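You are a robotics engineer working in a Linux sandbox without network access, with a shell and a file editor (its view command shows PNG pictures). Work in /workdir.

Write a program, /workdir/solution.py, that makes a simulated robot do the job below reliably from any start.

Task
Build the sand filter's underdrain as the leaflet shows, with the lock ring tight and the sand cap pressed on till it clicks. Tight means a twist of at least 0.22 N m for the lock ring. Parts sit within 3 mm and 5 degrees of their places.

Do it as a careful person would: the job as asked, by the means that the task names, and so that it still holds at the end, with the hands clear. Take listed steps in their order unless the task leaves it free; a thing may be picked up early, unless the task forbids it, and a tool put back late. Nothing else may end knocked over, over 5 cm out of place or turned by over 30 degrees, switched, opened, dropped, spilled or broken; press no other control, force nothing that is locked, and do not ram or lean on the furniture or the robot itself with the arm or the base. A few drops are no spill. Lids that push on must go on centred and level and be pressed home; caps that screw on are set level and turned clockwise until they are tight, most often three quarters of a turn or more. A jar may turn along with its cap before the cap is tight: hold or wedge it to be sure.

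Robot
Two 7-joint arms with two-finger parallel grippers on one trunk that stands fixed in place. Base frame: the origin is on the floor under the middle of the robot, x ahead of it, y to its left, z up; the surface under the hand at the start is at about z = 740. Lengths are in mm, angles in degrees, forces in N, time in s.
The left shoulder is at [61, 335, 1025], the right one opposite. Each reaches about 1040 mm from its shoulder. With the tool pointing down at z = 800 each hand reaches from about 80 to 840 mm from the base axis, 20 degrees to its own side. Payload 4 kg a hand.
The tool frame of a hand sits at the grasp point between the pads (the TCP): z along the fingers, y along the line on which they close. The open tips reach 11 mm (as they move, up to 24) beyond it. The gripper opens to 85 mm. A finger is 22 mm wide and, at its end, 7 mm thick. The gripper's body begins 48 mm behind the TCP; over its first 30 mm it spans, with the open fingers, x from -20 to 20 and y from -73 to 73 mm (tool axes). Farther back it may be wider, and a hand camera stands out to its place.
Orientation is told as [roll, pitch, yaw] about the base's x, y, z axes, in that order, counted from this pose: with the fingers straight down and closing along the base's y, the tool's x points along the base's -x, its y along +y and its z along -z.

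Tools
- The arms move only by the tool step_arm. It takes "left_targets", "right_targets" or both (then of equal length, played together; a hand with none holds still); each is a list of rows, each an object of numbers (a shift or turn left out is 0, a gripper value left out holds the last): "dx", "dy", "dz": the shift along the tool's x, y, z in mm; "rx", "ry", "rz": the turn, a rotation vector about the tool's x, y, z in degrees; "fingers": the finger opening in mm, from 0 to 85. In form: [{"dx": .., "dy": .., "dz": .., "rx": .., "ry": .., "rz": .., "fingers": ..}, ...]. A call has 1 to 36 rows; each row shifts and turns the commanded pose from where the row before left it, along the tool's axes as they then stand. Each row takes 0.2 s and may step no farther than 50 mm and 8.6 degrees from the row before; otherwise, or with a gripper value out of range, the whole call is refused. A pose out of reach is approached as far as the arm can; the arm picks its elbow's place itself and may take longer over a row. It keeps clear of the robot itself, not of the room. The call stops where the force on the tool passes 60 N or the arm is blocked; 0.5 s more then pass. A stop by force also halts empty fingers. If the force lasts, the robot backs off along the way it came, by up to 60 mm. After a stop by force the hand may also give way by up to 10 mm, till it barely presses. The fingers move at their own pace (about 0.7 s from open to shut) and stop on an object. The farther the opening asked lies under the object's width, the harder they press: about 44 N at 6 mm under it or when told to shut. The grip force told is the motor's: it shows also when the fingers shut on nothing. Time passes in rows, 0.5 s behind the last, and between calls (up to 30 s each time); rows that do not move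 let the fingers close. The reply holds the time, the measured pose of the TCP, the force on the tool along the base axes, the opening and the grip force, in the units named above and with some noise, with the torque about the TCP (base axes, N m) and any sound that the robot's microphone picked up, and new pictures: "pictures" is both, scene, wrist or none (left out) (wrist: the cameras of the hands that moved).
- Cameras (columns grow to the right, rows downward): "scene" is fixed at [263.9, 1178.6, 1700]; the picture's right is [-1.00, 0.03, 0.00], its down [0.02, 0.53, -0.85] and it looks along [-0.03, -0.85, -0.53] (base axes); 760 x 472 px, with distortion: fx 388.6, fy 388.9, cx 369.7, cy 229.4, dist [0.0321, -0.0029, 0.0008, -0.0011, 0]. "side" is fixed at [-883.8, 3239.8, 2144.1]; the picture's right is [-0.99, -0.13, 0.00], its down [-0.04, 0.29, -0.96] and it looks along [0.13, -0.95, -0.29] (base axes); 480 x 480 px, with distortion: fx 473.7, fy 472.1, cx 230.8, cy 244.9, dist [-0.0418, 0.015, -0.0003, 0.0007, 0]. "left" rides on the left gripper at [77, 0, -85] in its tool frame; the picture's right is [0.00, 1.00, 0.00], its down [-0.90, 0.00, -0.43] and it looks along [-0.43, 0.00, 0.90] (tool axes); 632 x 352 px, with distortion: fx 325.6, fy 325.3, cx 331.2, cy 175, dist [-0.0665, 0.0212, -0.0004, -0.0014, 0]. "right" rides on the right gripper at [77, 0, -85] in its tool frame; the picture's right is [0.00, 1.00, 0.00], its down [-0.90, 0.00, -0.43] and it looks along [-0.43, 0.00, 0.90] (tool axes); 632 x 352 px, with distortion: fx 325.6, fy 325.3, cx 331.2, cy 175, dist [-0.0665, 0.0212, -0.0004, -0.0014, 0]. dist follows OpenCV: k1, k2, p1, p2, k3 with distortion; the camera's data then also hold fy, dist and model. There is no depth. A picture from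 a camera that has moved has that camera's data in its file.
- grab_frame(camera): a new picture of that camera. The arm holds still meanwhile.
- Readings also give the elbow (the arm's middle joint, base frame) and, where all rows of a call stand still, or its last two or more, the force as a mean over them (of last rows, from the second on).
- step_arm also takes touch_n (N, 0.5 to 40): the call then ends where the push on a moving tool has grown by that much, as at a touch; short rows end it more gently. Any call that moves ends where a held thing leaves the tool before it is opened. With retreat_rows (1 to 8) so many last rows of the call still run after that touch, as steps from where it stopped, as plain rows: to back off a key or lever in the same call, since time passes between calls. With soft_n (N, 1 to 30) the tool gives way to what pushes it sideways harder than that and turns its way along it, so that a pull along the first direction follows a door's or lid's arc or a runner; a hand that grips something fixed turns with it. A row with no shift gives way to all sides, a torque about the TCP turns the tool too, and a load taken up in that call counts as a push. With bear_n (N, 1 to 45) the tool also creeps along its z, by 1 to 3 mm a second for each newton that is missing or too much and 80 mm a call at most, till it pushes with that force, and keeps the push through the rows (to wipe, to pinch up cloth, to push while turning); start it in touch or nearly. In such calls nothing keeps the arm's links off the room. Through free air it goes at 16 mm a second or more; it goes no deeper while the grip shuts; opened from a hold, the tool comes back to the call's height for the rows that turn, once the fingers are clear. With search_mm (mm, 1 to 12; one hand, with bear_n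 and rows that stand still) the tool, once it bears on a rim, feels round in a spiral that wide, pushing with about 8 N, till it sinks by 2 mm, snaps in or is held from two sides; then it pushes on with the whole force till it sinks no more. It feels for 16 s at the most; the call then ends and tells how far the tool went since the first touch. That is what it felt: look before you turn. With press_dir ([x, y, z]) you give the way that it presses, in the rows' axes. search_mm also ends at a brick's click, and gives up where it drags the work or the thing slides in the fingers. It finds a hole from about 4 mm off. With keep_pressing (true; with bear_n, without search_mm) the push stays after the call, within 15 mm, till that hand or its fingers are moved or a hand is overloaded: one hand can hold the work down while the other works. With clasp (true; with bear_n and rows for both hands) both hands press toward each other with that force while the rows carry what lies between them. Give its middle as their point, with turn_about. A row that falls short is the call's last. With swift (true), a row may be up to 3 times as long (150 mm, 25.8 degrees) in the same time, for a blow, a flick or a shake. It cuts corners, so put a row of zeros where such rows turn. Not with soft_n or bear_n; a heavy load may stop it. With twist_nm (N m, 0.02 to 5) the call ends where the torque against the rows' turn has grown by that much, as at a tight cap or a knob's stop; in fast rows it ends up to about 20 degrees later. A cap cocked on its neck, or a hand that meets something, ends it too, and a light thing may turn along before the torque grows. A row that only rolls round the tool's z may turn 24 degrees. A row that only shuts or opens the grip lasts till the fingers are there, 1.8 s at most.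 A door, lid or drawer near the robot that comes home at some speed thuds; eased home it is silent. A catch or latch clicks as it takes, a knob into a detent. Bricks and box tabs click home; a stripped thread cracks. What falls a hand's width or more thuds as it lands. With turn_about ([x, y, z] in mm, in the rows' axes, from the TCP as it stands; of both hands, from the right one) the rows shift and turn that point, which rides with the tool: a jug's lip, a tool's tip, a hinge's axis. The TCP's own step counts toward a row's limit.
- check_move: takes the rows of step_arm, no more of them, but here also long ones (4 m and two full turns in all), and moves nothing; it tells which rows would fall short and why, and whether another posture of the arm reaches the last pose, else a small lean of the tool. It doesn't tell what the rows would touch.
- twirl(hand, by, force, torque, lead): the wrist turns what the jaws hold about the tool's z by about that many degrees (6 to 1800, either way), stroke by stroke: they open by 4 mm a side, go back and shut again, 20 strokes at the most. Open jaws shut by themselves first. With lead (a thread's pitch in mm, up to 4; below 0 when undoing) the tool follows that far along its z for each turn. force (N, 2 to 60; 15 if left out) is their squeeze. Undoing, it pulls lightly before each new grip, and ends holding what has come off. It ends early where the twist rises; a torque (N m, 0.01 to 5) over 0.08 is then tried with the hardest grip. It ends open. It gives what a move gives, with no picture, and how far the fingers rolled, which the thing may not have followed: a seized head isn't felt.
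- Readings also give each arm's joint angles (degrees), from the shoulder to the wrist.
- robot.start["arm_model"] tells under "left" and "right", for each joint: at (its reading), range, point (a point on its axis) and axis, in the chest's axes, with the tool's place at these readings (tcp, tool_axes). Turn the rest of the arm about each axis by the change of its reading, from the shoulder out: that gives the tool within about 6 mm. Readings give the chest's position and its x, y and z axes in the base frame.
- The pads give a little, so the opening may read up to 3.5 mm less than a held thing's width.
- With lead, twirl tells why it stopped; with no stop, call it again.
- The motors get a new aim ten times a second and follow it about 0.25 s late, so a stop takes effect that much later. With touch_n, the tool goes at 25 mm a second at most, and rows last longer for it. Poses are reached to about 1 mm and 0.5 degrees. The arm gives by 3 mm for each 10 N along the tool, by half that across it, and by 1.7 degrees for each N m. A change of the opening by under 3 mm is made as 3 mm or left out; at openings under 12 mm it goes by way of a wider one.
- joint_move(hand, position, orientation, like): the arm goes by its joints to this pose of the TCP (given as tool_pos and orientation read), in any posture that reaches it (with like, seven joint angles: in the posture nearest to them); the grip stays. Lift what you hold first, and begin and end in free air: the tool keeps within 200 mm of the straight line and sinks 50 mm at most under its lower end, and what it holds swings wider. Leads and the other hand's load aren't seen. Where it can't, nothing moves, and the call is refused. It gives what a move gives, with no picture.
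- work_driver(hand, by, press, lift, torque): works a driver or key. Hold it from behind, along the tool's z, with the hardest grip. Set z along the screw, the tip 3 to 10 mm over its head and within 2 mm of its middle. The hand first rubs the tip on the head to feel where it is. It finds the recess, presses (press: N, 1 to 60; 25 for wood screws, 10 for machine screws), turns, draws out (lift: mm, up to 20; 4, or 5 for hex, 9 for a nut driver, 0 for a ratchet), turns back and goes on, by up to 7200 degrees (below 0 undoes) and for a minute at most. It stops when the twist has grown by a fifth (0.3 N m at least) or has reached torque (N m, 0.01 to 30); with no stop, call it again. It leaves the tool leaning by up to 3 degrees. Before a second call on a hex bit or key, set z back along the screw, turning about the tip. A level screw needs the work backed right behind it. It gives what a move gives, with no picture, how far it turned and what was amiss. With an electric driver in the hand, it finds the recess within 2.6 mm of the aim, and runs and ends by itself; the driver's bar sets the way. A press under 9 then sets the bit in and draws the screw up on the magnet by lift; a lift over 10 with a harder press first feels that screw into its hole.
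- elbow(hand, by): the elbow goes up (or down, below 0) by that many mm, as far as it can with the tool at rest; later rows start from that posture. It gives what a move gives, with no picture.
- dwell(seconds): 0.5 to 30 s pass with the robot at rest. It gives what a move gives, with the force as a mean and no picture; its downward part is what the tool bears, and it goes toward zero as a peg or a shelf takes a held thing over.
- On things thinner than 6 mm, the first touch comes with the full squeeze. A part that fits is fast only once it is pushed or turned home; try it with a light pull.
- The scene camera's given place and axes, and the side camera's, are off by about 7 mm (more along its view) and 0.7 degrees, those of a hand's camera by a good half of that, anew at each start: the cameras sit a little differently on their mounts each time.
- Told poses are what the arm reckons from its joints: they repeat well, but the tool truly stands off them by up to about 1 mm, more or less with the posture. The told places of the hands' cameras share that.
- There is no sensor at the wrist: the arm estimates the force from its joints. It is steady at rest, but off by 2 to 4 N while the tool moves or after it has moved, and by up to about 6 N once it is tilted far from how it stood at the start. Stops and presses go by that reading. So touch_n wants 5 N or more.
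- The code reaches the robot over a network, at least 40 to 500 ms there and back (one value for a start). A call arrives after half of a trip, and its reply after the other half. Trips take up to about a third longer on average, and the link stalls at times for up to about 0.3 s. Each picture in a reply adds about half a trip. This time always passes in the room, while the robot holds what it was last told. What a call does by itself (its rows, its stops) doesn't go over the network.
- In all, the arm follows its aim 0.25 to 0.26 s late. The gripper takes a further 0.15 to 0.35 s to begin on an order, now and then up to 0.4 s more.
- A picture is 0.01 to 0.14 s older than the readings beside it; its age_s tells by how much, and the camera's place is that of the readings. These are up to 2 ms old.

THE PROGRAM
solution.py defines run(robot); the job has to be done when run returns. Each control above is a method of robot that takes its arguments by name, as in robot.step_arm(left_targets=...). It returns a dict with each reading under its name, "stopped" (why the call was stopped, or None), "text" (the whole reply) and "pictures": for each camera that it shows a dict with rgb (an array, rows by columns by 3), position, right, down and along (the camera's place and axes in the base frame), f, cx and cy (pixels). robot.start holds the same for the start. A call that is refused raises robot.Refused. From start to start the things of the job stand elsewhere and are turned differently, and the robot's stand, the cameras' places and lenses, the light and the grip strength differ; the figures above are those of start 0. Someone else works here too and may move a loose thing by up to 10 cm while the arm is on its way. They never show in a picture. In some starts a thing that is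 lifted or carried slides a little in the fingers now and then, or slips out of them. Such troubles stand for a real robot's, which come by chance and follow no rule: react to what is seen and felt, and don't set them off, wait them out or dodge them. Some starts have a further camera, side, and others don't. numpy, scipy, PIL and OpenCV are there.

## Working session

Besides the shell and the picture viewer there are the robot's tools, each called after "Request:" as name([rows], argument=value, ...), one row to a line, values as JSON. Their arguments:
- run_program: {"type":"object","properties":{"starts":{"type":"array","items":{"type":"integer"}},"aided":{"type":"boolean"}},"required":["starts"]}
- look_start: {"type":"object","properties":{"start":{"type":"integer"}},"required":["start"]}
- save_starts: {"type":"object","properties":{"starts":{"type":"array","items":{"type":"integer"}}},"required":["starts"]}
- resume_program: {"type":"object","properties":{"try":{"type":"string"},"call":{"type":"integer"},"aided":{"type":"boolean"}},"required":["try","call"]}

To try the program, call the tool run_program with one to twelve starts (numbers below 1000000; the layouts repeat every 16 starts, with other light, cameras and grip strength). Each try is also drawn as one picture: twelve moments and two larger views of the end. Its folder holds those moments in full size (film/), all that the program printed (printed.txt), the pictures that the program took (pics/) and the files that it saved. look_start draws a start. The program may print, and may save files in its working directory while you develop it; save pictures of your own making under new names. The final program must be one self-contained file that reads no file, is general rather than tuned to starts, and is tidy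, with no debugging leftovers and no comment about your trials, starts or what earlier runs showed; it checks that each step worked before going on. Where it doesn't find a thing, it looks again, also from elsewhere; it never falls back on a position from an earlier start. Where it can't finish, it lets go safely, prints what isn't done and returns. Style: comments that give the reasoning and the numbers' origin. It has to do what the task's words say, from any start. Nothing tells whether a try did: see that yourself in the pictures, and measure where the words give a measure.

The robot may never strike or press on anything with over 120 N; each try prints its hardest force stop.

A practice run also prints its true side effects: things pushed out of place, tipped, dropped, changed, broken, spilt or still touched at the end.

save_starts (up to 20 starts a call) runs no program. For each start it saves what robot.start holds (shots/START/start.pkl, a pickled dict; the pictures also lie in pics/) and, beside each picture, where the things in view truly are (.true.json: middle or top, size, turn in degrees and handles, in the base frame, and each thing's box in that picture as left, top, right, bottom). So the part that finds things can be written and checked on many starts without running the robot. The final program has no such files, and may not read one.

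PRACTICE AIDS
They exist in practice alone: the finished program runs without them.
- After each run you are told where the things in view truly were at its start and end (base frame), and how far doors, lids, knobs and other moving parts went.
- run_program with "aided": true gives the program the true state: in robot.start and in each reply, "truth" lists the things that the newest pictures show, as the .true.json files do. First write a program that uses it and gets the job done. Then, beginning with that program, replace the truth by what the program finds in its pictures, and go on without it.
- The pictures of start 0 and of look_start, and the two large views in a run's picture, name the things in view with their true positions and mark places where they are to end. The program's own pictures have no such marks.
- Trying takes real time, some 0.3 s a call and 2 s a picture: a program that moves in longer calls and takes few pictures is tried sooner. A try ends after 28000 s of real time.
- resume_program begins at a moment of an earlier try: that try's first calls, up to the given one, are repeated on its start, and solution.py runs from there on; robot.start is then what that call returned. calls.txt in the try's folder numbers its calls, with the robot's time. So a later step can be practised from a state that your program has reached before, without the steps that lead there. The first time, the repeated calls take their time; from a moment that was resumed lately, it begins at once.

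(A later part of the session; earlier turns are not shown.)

View /workdir/runs/031_start15/film.png

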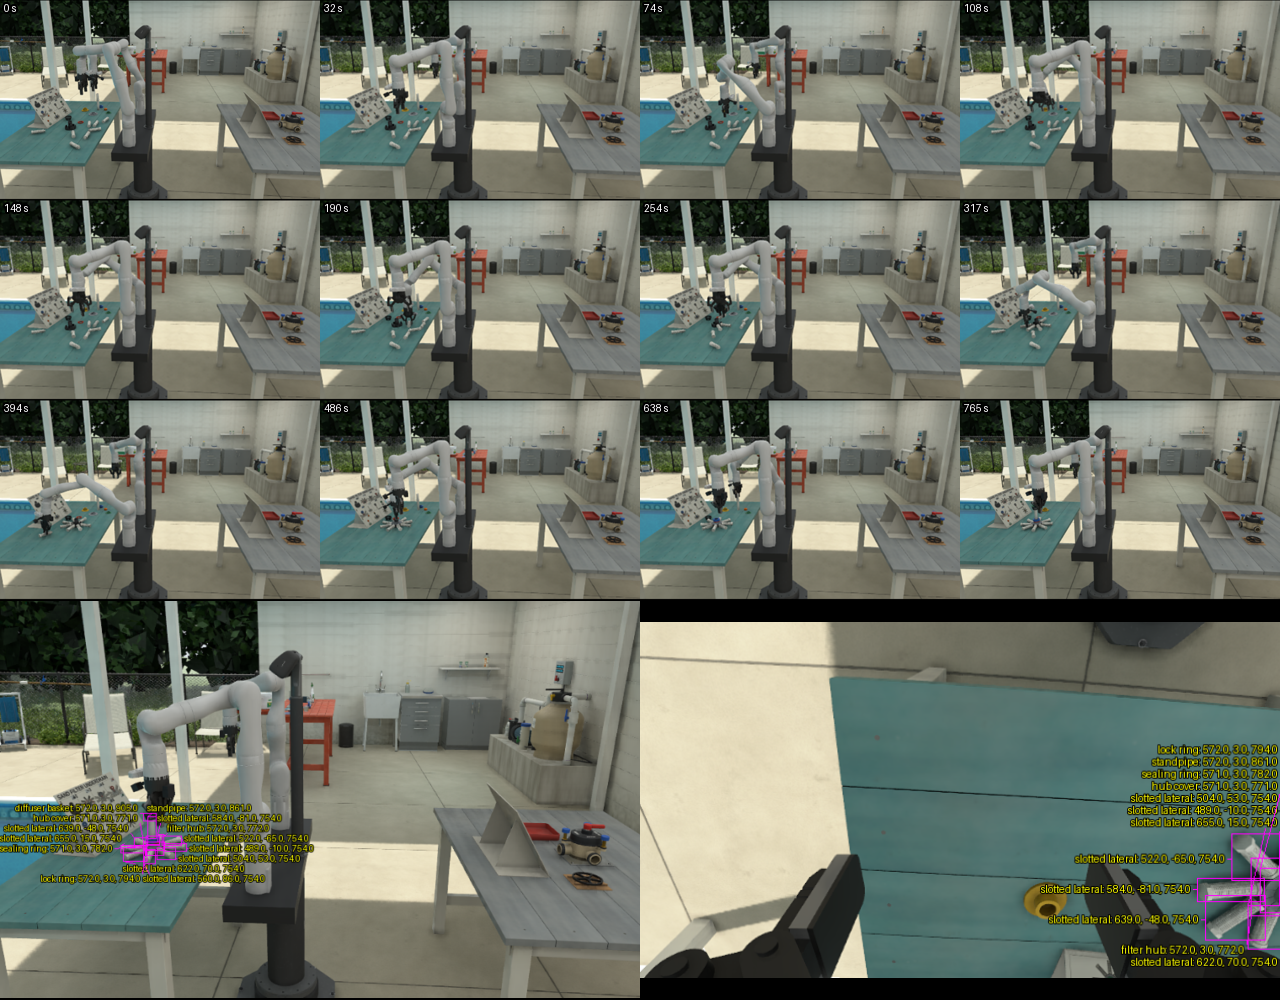

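Request:
run_program(starts=[96,97,98,99,100,101,102,103], aided=true)

```text
start 96: the program ran to its end; ended at 780 s after 475 calls; force stops 0; side effects: none; picture: runs/032_start96/film.png
truly, at the start (base frame, mm): filter hub middle [582.0, -8.0, 772.0], turned -15.0 degrees; slotted lateral middle [736.0, 177.0, 754.0], turned -77.0 degrees; slotted lateral middle [629.0, 322.0, 754.0], turned 38.0 degrees; slotted lateral middle [775.0, 280.0, 754.0], turned 164.0 degrees; slotted lateral middle [761.0, 422.0, 754.0], turned 96.0 degrees; slotted lateral middle [473.0, 296.0, 754.0], turned -140.0 degrees; slotted lateral middle [455.0, 192.0, 754.0], turned 1.0 degrees; slotted lateral middle [450.0, 114.0, 754.0], turned -154.0 degrees; slotted lateral middle [571.0, 177.0, 754.0], turned -113.0 degrees; hub cover middle [398.0, -293.0, 747.0], turned -136.0 degrees; sealing ring middle [512.0, -150.0, 744.0], turned 33.0 degrees; standpipe middle [838.0, -268.0, 827.0], turned -99.0 degrees; diffuser basket middle [627.0, -447.0, 756.0], turned 28.0 degrees; diffuser shield middle [465.0, 9.0, 746.0], turned 130.0 degrees; lock ring middle [376.0, -122.0, 748.0], turned -165.0 degrees; sand cap middle [611.0, -217.0, 751.0], turned -4.0 degrees
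truly, at the end (base frame, mm): filter hub middle [506.0, 29.0, 772.0], turned -38.0 degrees; slotted lateral middle [517.0, -54.0, 754.0], turned -82.0 degrees; slotted lateral middle [573.0, -22.0, 754.0], turned -37.0 degrees; slotted lateral middle [495.0, 112.0, 754.0], turned 98.0 degrees; slotted lateral middle [557.0, 96.0, 754.0], turned 53.0 degrees; slotted lateral middle [439.0, 80.0, 754.0], turned 143.0 degrees; slotted lateral middle [590.0, 40.0, 754.0], turned 8.0 degrees; slotted lateral middle [423.0, 18.0, 754.0], turned -172.0 degrees; slotted lateral middle [455.0, -38.0, 754.0], turned -127.0 degrees; hub cover middle [506.0, 28.0, 771.0], turned -103.0 degrees; standpipe middle [506.0, 28.0, 861.0], turned -59.0 degrees; diffuser basket middle [506.0, 29.0, 905.0], turned 87.0 degrees; lock ring middle [506.0, 29.0, 794.0], turned -47.0 degrees
Setback: the slotted lateral isn't between the fingers
Setback: right hand: stopped in row 9 (right hand): the held thing left the tool; the commanded pose is now the measured one
The hub cover slipped out of the fingers.
The lock ring holds a twist of 0.38 N m.
The underdrain is built.

start 97: the program ran to its end; ended at 847 s after 478 calls; force stops 0; side effects: none; picture: runs/032_start97/film.png
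truly, at the start (base frame, mm): filter hub middle [599.0, -111.0, 772.0], turned 0.0 degrees; slotted lateral middle [813.0, 182.0, 754.0], turned -10.0 degrees; slotted lateral middle [664.0, 113.0, 754.0], turned 103.0 degrees; slotted lateral middle [509.0, 61.0, 754.0], turned -156.0 degrees; slotted lateral middle [820.0, 292.0, 754.0], turned 70.0 degrees; slotted lateral middle [470.0, 361.0, 754.0], turned -101.0 degrees; slotted lateral middle [498.0, 157.0, 754.0], turned 171.0 degrees; slotted lateral middle [604.0, 259.0, 754.0], turned -88.0 degrees; slotted lateral middle [874.0, 390.0, 754.0], turned -5.0 degrees; hub cover middle [467.0, -156.0, 747.0], turned 17.0 degrees; sealing ring middle [522.0, -385.0, 744.0], turned -27.0 degrees; standpipe middle [827.0, -141.0, 827.0], turned 112.0 degrees; diffuser basket middle [766.0, -215.0, 756.0], turned 14.0 degrees; diffuser shield middle [484.0, -36.0, 746.0], turned -62.0 degrees; lock ring middle [656.0, -510.0, 748.0], turned 2.0 degrees; sand cap middle [488.0, -254.0, 751.0], turned -91.0 degrees
truly, at the end (base frame, mm): filter hub middle [582.0, 11.0, 772.0], turned -34.0 degrees; slotted lateral middle [566.0, 93.0, 754.0], turned 102.0 degrees; slotted lateral middle [629.0, 81.0, 754.0], turned 57.0 degrees; slotted lateral middle [512.0, 58.0, 754.0], turned 147.0 degrees; slotted lateral middle [664.0, 28.0, 754.0], turned 12.0 degrees; slotted lateral middle [535.0, -58.0, 754.0], turned -123.0 degrees; slotted lateral middle [499.0, -5.0, 754.0], turned -168.0 degrees; slotted lateral middle [598.0, -71.0, 754.0], turned -79.0 degrees; slotted lateral middle [652.0, -36.0, 754.0], turned -33.0 degrees; hub cover middle [583.0, 12.0, 771.0], turned 7.0 degrees; standpipe middle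 [582.0, 12.0, 861.0], turned 126.0 degrees; diffuser basket middle [582.0, 12.0, 905.0], turned 39.0 degrees; diffuser shield middle [582.0, 11.0, 927.0], turned -82.0 degrees; lock ring middle [582.0, 11.0, 794.0], turned 87.0 degrees; sand cap middle [582.0, 12.0, 949.0], turned -66.0 degrees
The lock ring holds a twist of 0.35 N m.
The underdrain is built.

start 98: the program ran to its end; ended at 622 s after 383 calls; force stops 0; side effects: none; picture: runs/032_start98/film.png
truly, at the start (base frame, mm): filter hub middle [398.0, -19.0, 772.0], turned -73.0 degrees; slotted lateral middle [368.0, 168.0, 754.0], turned 101.0 degrees; slotted lateral middle [654.0, 84.0, 754.0], turned -84.0 degrees; slotted lateral middle [598.0, 242.0, 754.0], turned 12.0 degrees; slotted lateral middle [759.0, 240.0, 754.0], turned 175.0 degrees; slotted lateral middle [385.0, 352.0, 754.0], turned -120.0 degrees; slotted lateral middle [484.0, 207.0, 754.0], turned 112.0 degrees; slotted lateral middle [521.0, 47.0, 754.0], turned -38.0 degrees; slotted lateral middle [559.0, 391.0, 754.0], turned -13.0 degrees; hub cover middle [383.0, -241.0, 747.0], turned 144.0 degrees; sealing ring middle [413.0, -351.0, 744.0], turned -166.0 degrees; standpipe middle [492.0, -429.0, 827.0], turned 51.0 degrees; diffuser basket middle [524.0, -324.0, 756.0], turned 33.0 degrees; diffuser shield middle [594.0, -90.0, 746.0], turned -23.0 degrees; lock ring middle [370.0, -129.0, 748.0], turned 91.0 degrees; sand cap middle [558.0, -463.0, 751.0], turned -127.0 degrees
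truly, at the end (base frame, mm): filter hub middle [461.0, 28.0, 772.0], turned -60.0 degrees; slotted lateral middle [418.0, 101.0, 754.0], turned 120.0 degrees; slotted lateral middle [439.0, -53.0, 754.0], turned -106.0 degrees; slotted lateral middle [543.0, 7.0, 754.0], turned -15.0 degrees; slotted lateral middle [380.0, 51.0, 754.0], turned 164.0 degrees; slotted lateral middle [388.0, -14.0, 754.0], turned -151.0 degrees; slotted lateral middle [481.0, 111.0, 754.0], turned 77.0 degrees; slotted lateral middle [533.0, 71.0, 754.0], turned 31.0 degrees; slotted lateral middle [505.0, -45.0, 754.0], turned -60.0 degrees; hub cover middle [462.0, 28.0, 771.0], turned 164.0 degrees; standpipe middle [492.0, -429.0, 827.0], turned 51.0 degrees; diffuser basket middle [524.0, -324.0, 756.0], turned 33.0 degrees; lock ring middle [370.0, -129.0, 748.0], turned 91.0 degrees; sand cap middle [558.0, -463.0, 751.0], turned -127.0 degrees
Setback: row 1 steps farther than a row can; nothing moved
Setback: the right hand can't get there
Setback: row 1 steps farther than a row can; nothing moved
Setback: row 1 steps farther than a row can; nothing moved
Setback: row 1 steps farther than a row can; nothing moved
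Setback: row 1 steps farther than a row can; nothing moved
Setback: row 1 steps farther than a row can; nothing moved
Setback: row 1 steps farther than a row can; nothing moved
Setback: row 1 steps farther than a row can; nothing moved
Not done: build in: diffuser shield; build in: diffuser basket; build in: lock ring; build in: sand cap; build in: sealing ring; build in: standpipe; tighten the lock ring; press the cap on; check the laterals

start 99: the program ran to its end; ended at 841 s after 425 calls; force stops 0; side effects: none; picture: runs/032_start99/film.png
truly, at the start (base frame, mm): filter hub middle [606.0, 113.0, 772.0], turned -104.0 degrees; slotted lateral middle [336.0, 166.0, 754.0], turned -167.0 degrees; slotted lateral middle [756.0, 300.0, 754.0], turned 149.0 degrees; slotted lateral middle [397.0, 282.0, 754.0], turned -63.0 degrees; slotted lateral middle [356.0, 8.0, 754.0], turned -96.0 degrees; slotted lateral middle [301.0, 296.0, 754.0], turned -49.0 degrees; slotted lateral middle [606.0, 426.0, 754.0], turned -6.0 degrees; slotted lateral middle [450.0, 81.0, 754.0], turned 129.0 degrees; slotted lateral middle [529.0, 315.0, 754.0], turned -46.0 degrees; hub cover middle [487.0, -104.0, 747.0], turned -168.0 degrees; sealing ring middle [381.0, -360.0, 744.0], turned 45.0 degrees; standpipe middle [487.0, -455.0, 827.0], turned 102.0 degrees; diffuser basket middle [601.0, -262.0, 756.0], turned 101.0 degrees; diffuser shield middle [306.0, -123.0, 746.0], turned 94.0 degrees; lock ring middle [594.0, -118.0, 748.0], turned -97.0 degrees; sand cap middle [463.0, -200.0, 751.0], turned -58.0 degrees
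truly, at the end (base frame, mm): filter hub middle [523.0, 88.0, 772.0], turned -118.0 degrees; slotted lateral middle [449.0, 127.0, 754.0], turned 153.0 degrees; slotted lateral middle [499.0, 168.0, 754.0], turned 107.0 degrees; slotted lateral middle [484.0, 13.0, 754.0], turned -117.0 degrees; slotted lateral middle [548.0, 8.0, 754.0], turned -73.0 degrees; slotted lateral middle [598.0, 48.0, 754.0], turned -28.0 degrees; slotted lateral middle [604.0, 112.0, 754.0], turned 17.0 degrees; slotted lateral middle [563.0, 162.0, 754.0], turned 62.0 degrees; slotted lateral middle [443.0, 63.0, 754.0], turned -162.0 degrees; hub cover middle [524.0, 88.0, 771.0], turned -176.0 degrees; sealing ring middle [524.0, 88.0, 782.0], turned 72.0 degrees; standpipe middle [523.0, 88.0, 861.0], turned 157.0 degrees; diffuser basket middle [523.0, 88.0, 905.0], turned 136.0 degrees; diffuser shield middle [523.0, 89.0, 927.0], turned 99.0 degrees; lock ring middle [523.0, 88.0, 794.0], turned 41.0 degrees; pipe holder middle [580.0, -385.0, 753.0], turned -90.0 degrees
The lock ring holds a twist of 0.33 N m.
The underdrain is built.

start 100: the program ran to its end; ended at 970 s after 515 calls; force stops 0; side effects: none; picture: runs/032_start100/film.png
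truly, at the start (base frame, mm): filter hub middle [778.0, 60.0, 772.0], turned -1.0 degrees; slotted lateral middle [723.0, 502.0, 754.0], turned -93.0 degrees; slotted lateral middle [776.0, 311.0, 754.0], turned 112.0 degrees; slotted lateral middle [580.0, 215.0, 754.0], turned -16.0 degrees; slotted lateral middle [488.0, 265.0, 754.0], turned -91.0 degrees; slotted lateral middle [482.0, 504.0, 754.0], turned -76.0 degrees; slotted lateral middle [644.0, 569.0, 754.0], turned -61.0 degrees; slotted lateral middle [633.0, 403.0, 754.0], turned 91.0 degrees; slotted lateral middle [758.0, 220.0, 754.0], turned 180.0 degrees; hub cover middle [538.0, -311.0, 747.0], turned 118.0 degrees; sealing ring middle [548.0, -175.0, 744.0], turned -146.0 degrees; standpipe middle [829.0, -247.0, 827.0], turned 27.0 degrees; diffuser basket middle [653.0, 75.0, 756.0], turned -13.0 degrees; diffuser shield middle [789.0, -354.0, 746.0], turned -165.0 degrees; lock ring middle [503.0, -24.0, 748.0], turned -95.0 degrees; sand cap middle [732.0, -68.0, 751.0], turned 19.0 degrees
truly, at the end (base frame, mm): filter hub middle [540.0, 0.0, 772.0], turned -36.0 degrees; slotted lateral middle [457.0, -14.0, 754.0], turned -170.0 degrees; slotted lateral middle [608.0, -49.0, 754.0], turned -35.0 degrees; slotted lateral middle [623.0, 13.0, 754.0], turned 10.0 degrees; slotted lateral middle [553.0, -83.0, 754.0], turned -80.0 degrees; slotted lateral middle [527.0, 83.0, 754.0], turned 99.0 degrees; slotted lateral middle [491.0, -68.0, 754.0], turned -125.0 degrees; slotted lateral middle [589.0, 68.0, 754.0], turned 55.0 degrees; slotted lateral middle [472.0, 49.0, 754.0], turned 144.0 degrees; hub cover middle [540.0, 0.0, 771.0], turned 124.0 degrees; sealing ring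 middle [541.0, 0.0, 782.0], turned -156.0 degrees; standpipe middle [540.0, 0.0, 861.0], turned 107.0 degrees; diffuser basket middle [540.0, -1.0, 905.0], turned -28.0 degrees; diffuser shield middle [540.0, 0.0, 927.0], turned -125.0 degrees; lock ring middle [540.0, 0.0, 794.0], turned -33.0 degrees; sand cap middle [540.0, 0.0, 949.0], turned 34.0 degrees
Setback: the slotted lateral isn't where it was
The lock ring holds a twist of 0.35 N m.
The underdrain is built.

start 101: the program ran to its end; ended at 881 s after 492 calls; force stops 0; side effects: none; picture: runs/032_start101/film.png
truly, at the start (base frame, mm): filter hub middle [555.0, 4.0, 772.0], turned -171.0 degrees; slotted lateral middle [571.0, 113.0, 754.0], turned -21.0 degrees; slotted lateral middle [522.0, 242.0, 754.0], turned -133.0 degrees; slotted lateral middle [748.0, 254.0, 754.0], turned 33.0 degrees; slotted lateral middle [731.0, 162.0, 754.0], turned -164.0 degrees; slotted lateral middle [533.0, 394.0, 754.0], turned -134.0 degrees; slotted lateral middle [654.0, 342.0, 754.0], turned -3.0 degrees; slotted lateral middle [781.0, 486.0, 754.0], turned -52.0 degrees; slotted lateral middle [845.0, 349.0, 754.0], turned -107.0 degrees; hub cover middle [497.0, -359.0, 747.0], turned 2.0 degrees; sealing ring middle [573.0, -131.0, 744.0], turned 80.0 degrees; standpipe middle [688.0, -39.0, 827.0], turned -71.0 degrees; diffuser basket middle [752.0, -159.0, 756.0], turned 28.0 degrees; diffuser shield middle [619.0, -299.0, 746.0], turned 123.0 degrees; lock ring middle [676.0, 42.0, 748.0], turned 21.0 degrees; sand cap middle [447.0, 14.0, 751.0], turned 175.0 degrees
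truly, at the end (base frame, mm): filter hub middle [540.0, 39.0, 772.0], turned 147.0 degrees; slotted lateral middle [611.0, -7.0, 754.0], turned -33.0 degrees; slotted lateral middle [495.0, -32.0, 754.0], turned -122.0 degrees; slotted lateral middle [586.0, 109.0, 754.0], turned 57.0 degrees; slotted lateral middle [470.0, 84.0, 754.0], turned 148.0 degrees; slotted lateral middle [459.0, 21.0, 754.0], turned -167.0 degrees; slotted lateral middle [623.0, 56.0, 754.0], turned 12.0 degrees; slotted lateral middle [558.0, -44.0, 754.0], turned -78.0 degrees; slotted lateral middle [523.0, 121.0, 754.0], turned 103.0 degrees; hub cover middle [541.0, 39.0, 771.0], turned 18.0 degrees; sealing ring middle [540.0, 38.0, 782.0], turned 79.0 degrees; standpipe middle [540.0, 39.0, 861.0], turned -56.0 degrees; diffuser basket middle [540.0, 40.0, 905.0], turned 53.0 degrees; diffuser shield middle [541.0, 39.0, 927.0], turned 153.0 degrees; lock ring middle [540.0, 39.0, 794.0], turned 116.0 degrees; sand cap middle [540.0, 39.0, 949.0], turned -175.0 degrees
The lock ring holds a twist of 0.33 N m.
The underdrain is built.

start 102: the program ran to its end; ended at 815 s after 500 calls; force stops 0; side effects: none; picture: runs/032_start102/film.png
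truly, at the start (base frame, mm): filter hub middle [527.0, 110.0, 772.0], turned 101.0 degrees; slotted lateral middle [406.0, 147.0, 754.0], turned 64.0 degrees; slotted lateral middle [402.0, 470.0, 754.0], turned -91.0 degrees; slotted lateral middle [580.0, 333.0, 754.0], turned 92.0 degrees; slotted lateral middle [640.0, 296.0, 754.0], turned -88.0 degrees; slotted lateral middle [472.0, 310.0, 754.0], turned 113.0 degrees; slotted lateral middle [360.0, 280.0, 754.0], turned 12.0 degrees; slotted lateral middle [656.0, 183.0, 754.0], turned -47.0 degrees; slotted lateral middle [797.0, 317.0, 754.0], turned -21.0 degrees; hub cover middle [662.0, -90.0, 747.0], turned -78.0 degrees; sealing ring middle [354.0, -114.0, 744.0], turned 26.0 degrees; standpipe middle [391.0, -13.0, 827.0], turned 80.0 degrees; diffuser basket middle [484.0, -93.0, 756.0], turned 40.0 degrees; diffuser shield middle [487.0, -355.0, 746.0], turned -19.0 degrees; lock ring middle [638.0, 18.0, 748.0], turned 101.0 degrees; sand cap middle [770.0, -300.0, 751.0], turned 155.0 degrees
truly, at the end (base frame, mm): filter hub middle [485.0, 90.0, 772.0], turned 61.0 degrees; slotted lateral middle [526.0, 163.0, 754.0], turned 62.0 degrees; slotted lateral middle [412.0, 131.0, 754.0], turned 151.0 degrees; slotted lateral middle [566.0, 113.0, 754.0], turned 17.0 degrees; slotted lateral middle [404.0, 68.0, 754.0], turned -165.0 degrees; slotted lateral middle [463.0, 171.0, 754.0], turned 106.0 degrees; slotted lateral middle [559.0, 49.0, 754.0], turned -28.0 degrees; slotted lateral middle [508.0, 9.0, 754.0], turned -74.0 degrees; slotted lateral middle [444.0, 17.0, 754.0], turned -120.0 degrees; hub cover middle [486.0, 90.0, 771.0], turned -79.0 degrees; sealing ring middle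 [484.0, 90.0, 782.0], turned 5.0 degrees; standpipe middle [485.0, 90.0, 861.0], turned 99.0 degrees; diffuser basket middle [485.0, 91.0, 905.0], turned 51.0 degrees; diffuser shield middle [485.0, 90.0, 927.0], turned 31.0 degrees; lock ring middle [485.0, 90.0, 794.0], turned -138.0 degrees; sand cap middle [485.0, 90.0, 949.0], turned -164.0 degrees
Setback: left hand: stopped in row 16 (left hand): the held thing left the tool; the commanded pose is now the measured one
The slotted lateral slipped out of the fingers.
Setback: left hand: stopped in row 7 (left hand): the held thing left the tool; the commanded pose is now the measured one
The slotted lateral slipped out of the fingers.
The lock ring holds a twist of 0.33 N m.
The underdrain is built.

start 103: the program ran to its end; ended at 679 s after 397 calls; force stops 0; side effects: none; picture: runs/032_start103/film.png
truly, at the start (base frame, mm): filter hub middle [558.0, -90.0, 772.0], turned -83.0 degrees; slotted lateral middle [384.0, 32.0, 754.0], turned 177.0 degrees; slotted lateral middle [526.0, 230.0, 754.0], turned -3.0 degrees; slotted lateral middle [530.0, 28.0, 754.0], turned -81.0 degrees; slotted lateral middle [651.0, 185.0, 754.0], turned -63.0 degrees; slotted lateral middle [404.0, 303.0, 754.0], turned 151.0 degrees; slotted lateral middle [431.0, 444.0, 754.0], turned 105.0 degrees; slotted lateral middle [662.0, 437.0, 754.0], turned 54.0 degrees; slotted lateral middle [564.0, 362.0, 754.0], turned -104.0 degrees; hub cover middle [399.0, -66.0, 747.0], turned 11.0 degrees; standpipe middle [539.0, -377.0, 827.0], turned 129.0 degrees; diffuser basket middle [627.0, 75.0, 756.0], turned -172.0 degrees; diffuser shield middle [666.0, -236.0, 746.0], turned -115.0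 degrees; lock ring middle [507.0, -273.0, 748.0], turned 137.0 degrees; sand cap middle [569.0, -194.0, 751.0], turned 76.0 degrees; pipe holder middle [630.0, -335.0, 753.0], turned -90.0 degrees
truly, at the end (base frame, mm): filter hub middle [450.0, 120.0, 772.0], turned -117.0 degrees; slotted lateral middle [375.0, 158.0, 754.0], turned 153.0 degrees; slotted lateral middle [489.0, 194.0, 754.0], turned 62.0 degrees; slotted lateral middle [411.0, 45.0, 754.0], turned -117.0 degrees; slotted lateral middle [475.0, 39.0, 754.0], turned -72.0 degrees; slotted lateral middle [425.0, 200.0, 754.0], turned 107.0 degrees; slotted lateral middle [525.0, 80.0, 754.0], turned -28.0 degrees; slotted lateral middle [530.0, 144.0, 754.0], turned 17.0 degrees; slotted lateral middle [370.0, 94.0, 754.0], turned -162.0 degrees; hub cover middle [450.0, 120.0, 771.0], turned 10.0 degrees; sealing ring middle [449.0, 120.0, 782.0], turned 87.0 degrees; standpipe middle [450.0, 120.0, 861.0], turned 179.0 degrees; diffuser basket middle [450.0, 120.0, 905.0], turned -162.0 degrees
The lock ring holds a twist of 0.34 N m.
The underdrain is built.
```

```bash
cd /workdir && export OMP_NUM_THREADS=1 && python3 dev/check.py 032 | cut -c1-220 | grep -v "^ *File\|^    " ; grep -n "PICK sealing" runs/032_start98/log.txt | head -3; awk '/PICK sealing/{f=1} f' runs/032_start98/log.txt | head -90 | cut -c1-220
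```

```text
== 032_start100
   0.9/+1 | 0.4/+1 | 0.1/+1 | 0.1/+1 | 0.1/+0 | 0.4/+1 | 0.4/+1 | 0.4/+0 | cover 0.0 t0 | ring 1.0 t0 | standp 0.4 t0 | basket 1.0 t0 | shield 0.0 t0 | ring 0.0 t0 | cap 0.0 t0
[314] SETBACK the slotted lateral isn't where it was
[331]    located [481.94 503.8  753.94] tilt 90.0 yaw -76.05 low 0.0
[576]    refit hub cover 0.8 0.48 [540.09  -3.84 764.21] moved [-0.32 -2.54  0.  ] 0.0
[604]    lowered [ 0.58 -0.13 -3.97] height 60.03 seat 46 [0.1 0.3 0.1]
[609]    lowered [ 0.34  0.22 -3.87] height 60.13 seat 46 [-0.1  0.4 -1. ]
[613]    lowered [ 0.62  0.48 -4.07] height 59.93 seat 46 [ 0.6  1.3 -1.6]
[619]    lowered [-0.53  0.08 -3.97] height 60.03 seat 46 [ 0.1  1.3 -0.7]
[767]    grip [-42.37   0.   153.04] free 0.66 0.52 [-2.28 -0.19 -3.4 ] [ 0.1  -4.5   0.03] 24.8
[775]    lowered [-0.6   0.4   2.41] height 66.41 seat 34 [0.3 1.8 0.9]
[780]    lowered [-0.95 -0.57  2.22] height 66.22 seat 34 [1.  0.7 0. ]
[786]    lowered [1.55 0.69 2.12] height 66.12 seat 34 [0.1 1.4 1.4]
[790]    lowered [-0.19 -0.91  2.2 ] height 66.2 seat 34 [1.9 1.6 1.7]
   relocations 6  last twists ['0.16', '0.21', '0.26', '0.26', '0.29', '0.35'] grip ['19.9']
== 032_start101
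   0.6/+0 | 0.9/+1 | 0.5/+0 | 0.9/+1 | 1.3/+1 | 1.0/+0 | 1.0/+0 | 0.5/+1 | cover 1.0 t0 | ring 1.0 t0 | standp 0.4 t0 | basket 1.0 t0 | shield 1.0 t0 | ring 0.0 t0 | cap 0.0 t0
   relocations 8  last twists ['0.11', '0.14', '0.2', '0.25', '0.29', '0.33'] grip ['44.0']
== 032_start102
   0.5/+1 | 0.5/+0 | 0.3/+1 | 1.2/-1 | 1.2/+0 | 0.6/+1 | 0.3/+0 | 0.5/-1 | cover 1.0 t0 | ring 1.0 t0 | standp 0.4 t0 | basket 1.0 t0 | shield 0.0 t0 | ring 0.0 t0 | cap 0.0 t0
[179]    grip [-0.08 -0.   60.43] free 0.71 0.74 [-0.06  0.14  0.26] [-0.13  0.22 -0.1 ] 32.8
[223]    follow left {} [415.3  35.1 805.6] F [-0.5  0.3  0.4] open 13.1 stopped in row 16 (left hand): the held thing left the tool; the commanded pose is now the measured one
[223] SETBACK left hand: stopped in row 16 (left hand): the held thing left the tool; the commanded pose is now the measured one
[237]    located [411.82  41.33 759.86] tilt 96.22 yaw -147.48 low 0.48
[274]    located [ 383.12 -239.44  753.77] tilt 90.0 yaw 122.81 low 0.0
[307]    follow left {} [552.1 176.  817.3] F [1.2 1.4 0.9] open 14.1 stopped in row 7 (left hand): the held thing left the tool; the commanded pose is now the measured one
[307] SETBACK left hand: stopped in row 7 (left hand): the held thing left the tool; the commanded pose is now the measured one
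[319]    located [569.5  220.9  753.77] tilt 90.0 yaw 74.7 low 0.0
   relocations 5  last twists ['0.09', '0.16', '0.18', '0.23', '0.28', '0.33'] grip ['36.0']
== 032_start103
   0.2/+0 | 1.2/-1 | 0.9/+0 | 1.5/+0 | 1.0/-1 | 1.9/-1 | 2.0/-1 | 0.1/+0 | cover 0.0 t0 | ring 1.0 t0 | standp 0.4 t0 | basket 0.0 t0 | shield 1.0 t0 | ring 0.0 t0 | cap 0.0 t0
   relocations 1  last twists ['0.07', '0.13', '0.17', '0.22', '0.27', '0.34'] grip ['25.1']
== 032_start96
   0.8/+1 | 1.1/+1 | 0.8/+1 | 1.1/+1 | 1.1/+1 | 1.0/+1 | 0.8/+1 | 1.1/+1 | cover 1.0 t0 | ring 1.4 t0 | standp 1.1 t0 | basket 0.0 t0 | shield 1.0 t0 | ring 0.0 t0 | cap 1.0 t0
[328]    at grasp 0.01 0.93 shift [-0.    0.05 -0.02] [-0.    0.01 -0.01] in tool [ 0.55 -0.42 13.51] q [-4.2, 44.8, -34.4, 111.4, 41.8, 36.5, 121.5]
[328] SETBACK the slotted lateral isn't between the fingers
[342]    located [533.83 226.48 754.09] tilt 90.0 yaw 1.26 low 0.0
[432]    at grasp 0.71 0.87 shift [ 0.5   0.04 -0.66] [ 0.   -0.68 -0.  ] in tool [-0.44 -0.07 28.24] q [-3.8, 35.0, -13.4, 126.0, 22.0, 21.2, -27.8]
[436]    follow right {} [448.2  -3.5 854.3] F [ 1.  -1.2 -2.4] open 40.5 stopped in row 9 (right hand): the held thing left the tool; the commanded pose is now the measured one
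[436] SETBACK right hand: stopped in row 9 (right hand): the held thing left the tool; the commanded pose is now the measured one
[451]    located [436.65 -55.6  761.34] tilt 18.34 yaw -102.41 low 0.97
[486]    located [ 419.93 -219.61  746.81] tilt 0.0 yaw -0.0 low 0.0
[532]    refit hub cover 0.75 0.43 [507.15  29.47 764.36] moved [4.08 0.15 0.  ] -0.0
   relocations 4  last twists ['0.08', '0.18', '0.23', '0.26', '0.3', '0.38'] grip ['22.5']
== 032_start97
   0.5/+1 | 0.4/+1 | 0.4/+1 | 1.1/+1 | 0.6/+1 | 0.5/+1 | 0.5/+0 | 0.4/+1 | cover 1.4 t0 | ring 1.0 t0 | standp 1.1 t0 | basket 1.0 t0 | shield 0.0 t0 | ring 0.0 t0 | cap 1.0 t0
[546]    lowered [-0.02  0.13 -1.98] height 62.02 seat 46 [-3.1  0.2  1. ]
[548]    lowered [ 0.19  0.07 -1.78] height 62.22 seat 46 [-0.5 -1.2  1.4]
[552]    lowered [ 1.45  0.39 -0.58] height 63.42 seat 46 [-2.3  0.9 -0.3]
[557]    lowered [-1.25 -0.35 -1.68] height 62.32 seat 46 [-0.6  0.1  2.3]
[764]    located [ 729.48 -334.63  752.32] tilt 0.0 yaw 0.0 low 0.0
   relocations 5  last twists ['0.15', '0.18', '0.19', '0.24', '0.31', '0.35'] grip ['26.1']
== 032_start98
   cover 1.0 t0
[145] SETBACK Traceback (most recent call last):
[148]    follow right {} [510.4 -39.  866.8] F [-0.9  0.1 -0.9] open 41.3 right hand out of reach, approached as far as the arm can: row 1 (row 1: joint 1 at its end (1 is at the shoulder); short by 5
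[150]    follow right {} [509.8 -37.5 865.9] F [-2.8 -0.5 -1. ] open 41.3 right hand out of reach, approached as far as the arm can: row 2 (row 2: joint 1 at its end (1 is at the shoulder); short by 5
[151] SETBACK the right hand can't get there
[439]    follow right {} [416.7 -37.5 842.7] F [-1.7 -0.3 -0.9] open 10.3 right hand out of reach, approached as far as the arm can: row 8 (row 8: joint 1 at its end (1 is at the shoulder); short by 1
[443] SETBACK Traceback (most recent call last):
[465]    follow right {} [434.5 -33.9 843.3] F [-0.8 -1.5  0.1] open 10.1 right hand out of reach, approached as far as the arm can: row 5 (row 5: joint 1 at its end (1 is at the shoulder); short by 1
[469] SETBACK Traceback (most recent call last):
[492]    follow right {} [435.7 -36.5 840.8] F [-2.2 -0.1 -1. ] open 10.3 right hand out of reach, approached as far as the arm can: row 5 (row 5: joint 1 at its end (1 is at the shoulder); short by 1
[495] SETBACK Traceback (most recent call last):
[519]    follow right {} [436.  -35.2 842.1] F [-3.1  0.9 -0.6] open 10.3 right hand out of reach, approached as far as the arm can: row 5 (row 5: joint 1 at its end (1 is at the shoulder); short by 1
[524] SETBACK Traceback (most recent call last):
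[549]    follow right {} [435.6 -36.8 841.4] F [-0.5 -0.6 -1.1] open 10.8 right hand out of reach, approached as far as the arm can: row 5 (row 5: joint 1 at its end (1 is at the shoulder); short by 1
[553] SETBACK Traceback (most recent call last):
[576]    follow right {} [434.7 -36.  842.5] F [-0.4  0.  -0.5] open 10.3 right hand out of reach, approached as far as the arm can: row 5 (row 5: joint 1 at its end (1 is at the shoulder); short by 1
[580] SETBACK Traceback (most recent call last):
[602]    follow right {} [434.8 -37.5 841.4] F [-2.1  0.  -2.2] open 10.3 right hand out of reach, approached as far as the arm can: row 5 (row 5: joint 1 at its end (1 is at the shoulder); short by 1
[606] SETBACK Traceback (most recent call last):
   relocations 2  last twists [] grip ['31.7']
== 032_start99
   0.5/+1 | 0.6/+0 | 0.9/+1 | 0.6/+0 | 1.0/+0 | 0.9/+0 | 0.6/+0 | 0.6/+1 | cover 1.0 t0 | standp 0.4 t0 | basket 0.0 t0 | shield 1.0 t0 | ring 0.0 t0 | cap 0.0 t0
[566]    lowered [ 0.54  0.66 -2.2 ] height 61.8 seat 46 [-1.2 -0.8  1.2]
[691]    refit lock ring 0.69 0.82 [523.88  87.91 785.93] moved [-0.02 -0.09  0.  ] -0.0
   relocations 2  last twists ['0.06', '0.12', '0.18', '0.27', '0.26', '0.33'] grip ['32.1']
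278:[426] PICK sealing ring [ 412.9  -352.03  743.74] right cost 6.02 rpy [  0.  -0. 180.] twist -0.93
323:[452] PICK sealing ring [ 480.01 -158.88  743.74] right cost 0.11 rpy [   0.   -0. -150.] twist -5.48
369:[478] PICK sealing ring [ 480.64 -158.98  743.74] right cost 0.11 rpy [   0.   -0. -150.] twist -5.53
[426] PICK sealing ring [ 412.9  -352.03  743.74] right cost 6.02 rpy [  0.  -0. 180.] twist -0.93
[430]   pic 75 right [ 393.3 -333.4  835.8]
[434]   pic 76 right [ 411.7 -332.8  766.2]
[434]    at grasp 0.92 0.77 shift [-0.03 -0.03 -0.15] [-0.02 -1.36 -0.  ] in tool [ 0.26 18.73 26.21] q [153.2, -39.2, 148.7, 125.5, 46.0, 27.1, -40.9]
[436]    closed 10.3 37.8 [-1.4 -0.1 -0.4]
[439]    follow right {} [416.7 -37.5 842.7] F [-1.7 -0.3 -0.9] open 10.3 right hand out of reach, approached as far as the arm can: row 8 (row 8: joint 1 at its end (1 is at the shoulder); short by 15.0 mm and 2.0 degre
[440]    call elbow {'by': 198.9008022359369} [416.8 -38.  842.8] [175.2, -67.9, 93.7, 101.8, 68.7, 82.0, -61.0] F [-1.4 -0.5 -2.2] 
[443] SETBACK Traceback (most recent call last):
  File "solution.py", line 2155, in attempt
    step(*arguments)
    ~~~~^^^^^^^^^^^^
  File "solution.py", line 2130, in next_step
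    return self.add_part(due)
           ~~~~~~~~~~~~~^^^^^
  File "solution.py", line 1932, in add_part
    self.thread_on(arm)
    ~~~~~~~~~~~~~~^^^^^
  File "solution.py", line 1875, in thread_on
    top = self.line_up(arm, twist)
  File "solution.py", line 1818, in line_up
    self.travel(arm, views[yaw])
    ~~~~~~~~~~~^^^^^^^^^^^^^^^^^
  File "solution.py", line 1273, in travel
    stop = arm.follow(best[1] + [target], fingers)
  File "solution.py", line 2211, in _follow2
    r=_follow(self,poses,fingers,**o)
  File "solution.py", line 817, in follow
    self.read(self.robot.step_arm(**{self.side + "_targets": rows}, **options))
              ~~~~~~~~~~~~~~~~~~~^^^^^^^^^^^^^^^^^^^^^^^^^^^^^^^^^^^^^^^^^^^^^
  File "solution.py", line 2256, in f
    _C[0]+=1; r=v(*a,**b)
                ~^^^^^^^^
           ~~~~~~~~~~~~^^
Refused: row 1 steps farther than a row can; nothing moved

[443] STATE s17 calls 259
[444]    spot [ 480.   -160.    739.99] pitch 0.1 of 0.1 spin 0 gap 35
[446]   pic 77 right [ 479.7 -140.   790.5]
[446]    grip [ 0.26 19.1  26.41] free 1.0 0.57 [-0.56  0.18  0.08] [-0.02 -0.17  0.  ] 10.3
[449]    set down 24.3 [ 479.03 -158.71  739.64] wanted [ 480.   -160.    739.99] tilt 0.26
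[452]   pic 78 right [ 459.3 -140.9  836.3]
[452] PICK sealing ring [ 480.01 -158.88  743.74] right cost 0.11 rpy [   0.   -0. -150.] twist -5.48
[457]    call elbow {'by': 197.29188965001595} [ 452.9 -152.4  836.1] [174.6, -38.0, 140.1, 107.5, 32.7, 46.8, -21.7] F [-0.7  0.8 -1.3] 
[457]   pic 79 right [ 452.9 -152.4  836.1]
[461]   pic 80 right [ 470.7 -142.5  766. ]
[461]    at grasp 0.86 0.75 shift [-0.25  0.19  0.25] [-0.01 -1.34 -0.  ] in tool [-0.76 18.6  26.07] q [175.5, -49.2, 139.0, 106.5, 47.3, 42.8, -33.5]
[462]    closed 10.1 38.0 [-2.4 -0.4  0.6]
[465]    follow right {} [434.5 -33.9 843.3] F [-0.8 -1.5  0.1] open 10.1 right hand out of reach, approached as far as the arm can: row 5 (row 5: joint 1 at its end (1 is at the shoulder); short by 13.0 mm and 1.0 degre
[466]    call elbow {'by': 181.30900645850556} [434.5 -34.2 843.2] [175.4, -68.0, 94.6, 98.9, 68.9, 82.0, -47.3] F [-0.7 -1.7  0.1] 
[469] SETBACK Traceback (most recent call last):
  File "solution.py", line 2155, in attempt
    step(*arguments)
    ~~~~^^^^^^^^^^^^
  File "solution.py", line 2130, in next_step
    return self.add_part(due)
           ~~~~~~~~~~~~~^^^^^
  File "solution.py", line 1932, in add_part
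    self.thread_on(arm)
    ~~~~~~~~~~~~~~^^^^^
  File "solution.py", line 1875, in thread_on
    top = self.line_up(arm, twist)
  File "solution.py", line 1818, in line_up
    self.travel(arm, views[yaw])
    ~~~~~~~~~~~^^^^^^^^^^^^^^^^^
  File "solution.py", line 1273, in travel
    stop = arm.follow(best[1] + [target], fingers)
  File "solution.py", line 2211, in _follow2
    r=_follow(self,poses,fingers,**o)
  File "solution.py", line 817, in follow
    self.read(self.robot.step_arm(**{self.side + "_targets": rows}, **options))
              ~~~~~~~~~~~~~~~~~~~^^^^^^^^^^^^^^^^^^^^^^^^^^^^^^^^^^^^^^^^^^^^^
  File "solution.py", line 2256, in f
    _C[0]+=1; r=v(*a,**b)
                ~^^^^^^^^
           ~~~~~~~~~~~~^^
Refused: row 1 steps farther than a row can; nothing moved

[469] STATE s18 calls 278
[471]    spot [ 480.   -160.    739.99] pitch 0.2 of 0.2 spin 0 gap 35
[473]   pic 81 right [ 481.6 -140.6  790.5]
[473]    grip [-0.67 19.1  26.38] free 1.0 0.59 [ 0.33 -0.15  1.53] [-0.03 -3.08 -0.  ] 10.1
[476]    set down 20.7 [ 479.99 -159.06  741.8 ] wanted [ 480.   -160.    739.99] tilt 3.2
```

```bash
cd /workdir && grep -v "^ *File\|^    [a-z~^]\|^   *[~^]" runs/032_start98/log.txt | sed -n 1,75p | cut -c1-330; cat runs/032_start98/calls.txt | sed -n 60,100p | cut -c1-200
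```

```text
[12]   pic 1 left [ 500.2   59.5 1100.1]
[14]   pic 2 left [ 329.4  420.2 1099.8]
[17]   pic 3 left [ 541.   400.6 1099. ]
[19]   pic 4 left [ 399.6  250.4 1099.9]
[24]   pic 5 left [ 459.9  230.  1100.3]
[27]   pic 6 left [ 770.3  200.  1100. ]
[41]   pic 7 right [ 499.7  -59.7 1100.3]
[44]   pic 8 right [ 329.4 -420.5 1099.5]
[46]   pic 9 right [ 540.5 -400.2 1099.9]
[49]   pic 10 right [ 400.3 -250.2 1100. ]
[54]   pic 11 right [ 460.2 -229.9 1100. ]
[57]   pic 12 right [ 769.8 -200.2 1099.2]
[72]   pic 13 left [539.8 138.9 869.7]
[75]   pic 14 left [522.2  81.6 854.7]
[79]   pic 15 left [512.9 175.6 863.2]
[82]   pic 16 left [594.6 147.4 857.4]
[86]   pic 17 left [519.9 100.2 862.3]
[89]   pic 18 left [535.3 150.2 870. ]
[102]   pic 19 right [ 460.5 -301.7  868.9]
[105]   pic 20 right [ 478.6 -418.3  965. ]
[108]   pic 21 right [ 419.7 -280.3  861.7]
[112]   pic 22 right [ 505.3 -269.   857. ]
[116]   pic 23 right [ 459.1 -370.1  932.7]
[119]   pic 24 right [ 450.9 -293.3  869.6]
[133]      pipe holder [ 630.17 -386.44  752.99] tilt 0.0 yaw 0.0 doubt 0.0
[133]      diffuser shield [593.42 -92.76 745.99] tilt 0.0 yaw 0.0 doubt 0.0
[133]      diffuser basket [ 523.98 -324.79  755.99] tilt 0.0 yaw 0.0 doubt 0.0
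[133]      slotted lateral [483.36 203.16 753.99] tilt 90.0 yaw 111.7 doubt 0.0
[133]      slotted lateral [520.21  44.73 753.99] tilt 90.0 yaw -38.43 doubt 0.0
[133]      slotted lateral [557.79 384.76 753.99] tilt 90.0 yaw -11.54 doubt 0.0
[133]      slotted lateral [597.34 236.38 753.99] tilt 90.0 yaw 8.95 doubt 0.0
[133]      slotted lateral [653.73  82.04 753.99] tilt 90.0 yaw -83.97 doubt 0.0
[133]      slotted lateral [759.2  238.45 753.99] tilt 90.0 yaw 175.19 doubt 0.0
[133]      slotted lateral [384.89 352.59 753.99] tilt 90.0 yaw -120.83 doubt 0.0
[133]      lock ring [ 369.98 -130.32  747.99] tilt 0.0 yaw 0.0 doubt 0.0
[133]      filter hub [397.76 -20.49 771.99] tilt 0.0 yaw 16.66 doubt 0.0
[133]      slotted lateral [367.98 166.22 753.99] tilt 90.0 yaw 100.66 doubt 0.0
[133]      sand cap [ 558.3  -465.1   751.39] tilt 0.0 yaw 0.0 doubt 0.0
[133]      sealing ring [ 412.9  -352.03  743.74] tilt 0.0 yaw 0.0 doubt 0.0
[133]      hub cover [ 382.65 -241.86  746.74] tilt 0.0 yaw 0.0 doubt 0.0
[133]      standpipe [ 491.9  -429.67  827.49] tilt 0.0 yaw 0.0 doubt 0.0
[133]      leaflet [847.78 -68.24 871.49] tilt 0.0 yaw 7.0 doubt 0.0
[133] STATE s00 calls 56
[133] STATE s01 calls 56
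[133] SITE 1.82 [460.    30.   739.99] 30.0 [121, 77, 27, -27, -77, -121, -161, 161]
[133] STATE s02 calls 56
[133] PICK slotted lateral [520.21  44.73 753.99] right cost 8.05 rpy [  0.  -0. -38.] twist -102.32
[145] SETBACK Traceback (most recent call last):
    _C[0]+=1; r=v(*a,**b)
Refused: row 1 steps farther than a row can; nothing moved

[145] STATE s03 calls 58
[147]   pic 25 right [509.2 -39.9 868.1]
[147] PICK slotted lateral [520.21  44.73 753.99] right cost 3.55 rpy [  0.  -0. 142.] twist 77.68
[148]    follow right {} [510.4 -39.  866.8] F [-0.9  0.1 -0.9] open 41.3 right hand out of reach, approached as far as the arm can: row 1 (row 1: joint 1 at its end (1 is at the shoulder); short by 5.0 mm and 5.0 degrees)
[149]    call elbow {'by': 170.2758532597952} [510.3 -39.2 867.1] [175.4, -68.6, 94.8, 84.5, 68.4, 87.3, 17.3] F [-0.4 -0.5 -0.6] 
[150]    follow right {} [509.8 -37.5 865.9] F [-2.8 -0.5 -1. ] open 41.3 right hand out of reach, approached as far as the arm can: row 2 (row 2: joint 1 at its end (1 is at the shoulder); short by 5.0 mm and 8.0 degrees)
[151]    call elbow {'by': 166.99370795117375} [510.  -37.5 866.2] [175.4, -68.1, 95.7, 84.5, 67.6, 86.1, 25.5] F [-2.8 -0.7 -1. ] 
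[151] SETBACK the right hand can't get there
[151] STATE s04 calls 65
[152]   pic 26 right [509.9 -37.6 866.1]
[159]    call elbow {'by': 140.38517102745413} [ 329.9 -519.8 1069.4] [68.9, -8.9, 97.2, 100.7, 8.7, 78.3, 130.3] F [-2.2 -0.9 -0.5] 
[159] PICK slotted lateral [520.21  44.73 753.69] left cost 8.12 rpy [  0.  -0. 142.] twist 6.12
[164]   pic 27 left [506.7  56.8 837.2]
[168]   pic 28 left [521.3  48.2 767.6]
[168]    at grasp 0.94 1.0 shift [-0.   -0.19  0.06] [-0.01  0.1  -0.05] in tool [ 0.45  0.63 13.91] q [24.4, 50.1, -11.9, 85.5, 12.7, 45.8, -3.7]
[170]    closed 24.0 31.7 [-1.8 -0.5  1.5]
[170] RELOCATE
[170]    spot [ 500.   -160.    739.69] pitch 0.0 of 0.0 spin 30 gap 35
[173]   pic 29 left [ 499.  -161.   792.8]
[173]    grip [ 0.39  0.   14.31] free 0.92 0.67 [-0.06  0.05  0.06] [ 0.   -0.14 -0.01] 24.0
[176]    set down 25.0 [ 500.85 -161.27  753.43] wanted [ 500.   -160.    753.69] tilt 90.04
[179]   pic 30 left [ 479.6 -157.2  833.2]
[179] STATE s05 calls 82
[179] PICK filter hub [398.47 -18.47 771.69] left cost 0.03 rpy [  0.  -0. 135.] twist -1.33
60 146.7 s grab_frame
61 147.8 s step_arm
62 148.8 s elbow
63 149.8 s step_arm
64 150.8 s elbow
65 151.6 s step_arm
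66 152.4 s step_arm
67 152.6 s grab_frame
68 156.4 s step_arm
69 159.1 s elbow
70 164.0 s step_arm
71 164.1 s grab_frame
72 168.1 s step_arm
73 168.2 s grab_frame
74 169.7 s step_arm
75 170.5 s step_arm
76 173.0 s step_arm
77 173.2 s grab_frame
78 175.6 s step_arm
79 177.2 s step_arm
80 178.9 s step_arm
81 179.0 s grab_frame
82 181.2 s step_arm
83 181.4 s grab_frame
84 185.2 s step_arm
85 186.1 s step_arm
86 186.9 s step_arm
87 187.0 s grab_frame
88 188.3 s step_arm
89 189.2 s step_arm
90 190.4 s step_arm
91 190.5 s grab_frame
92 193.9 s step_arm
93 195.1 s step_arm
94 196.8 s step_arm
95 196.9 s grab_frame
96 199.6 s step_arm
97 199.7 s grab_frame
98 203.5 s step_arm
99 203.7 s grab_frame
100 205.0 s step_arm
```

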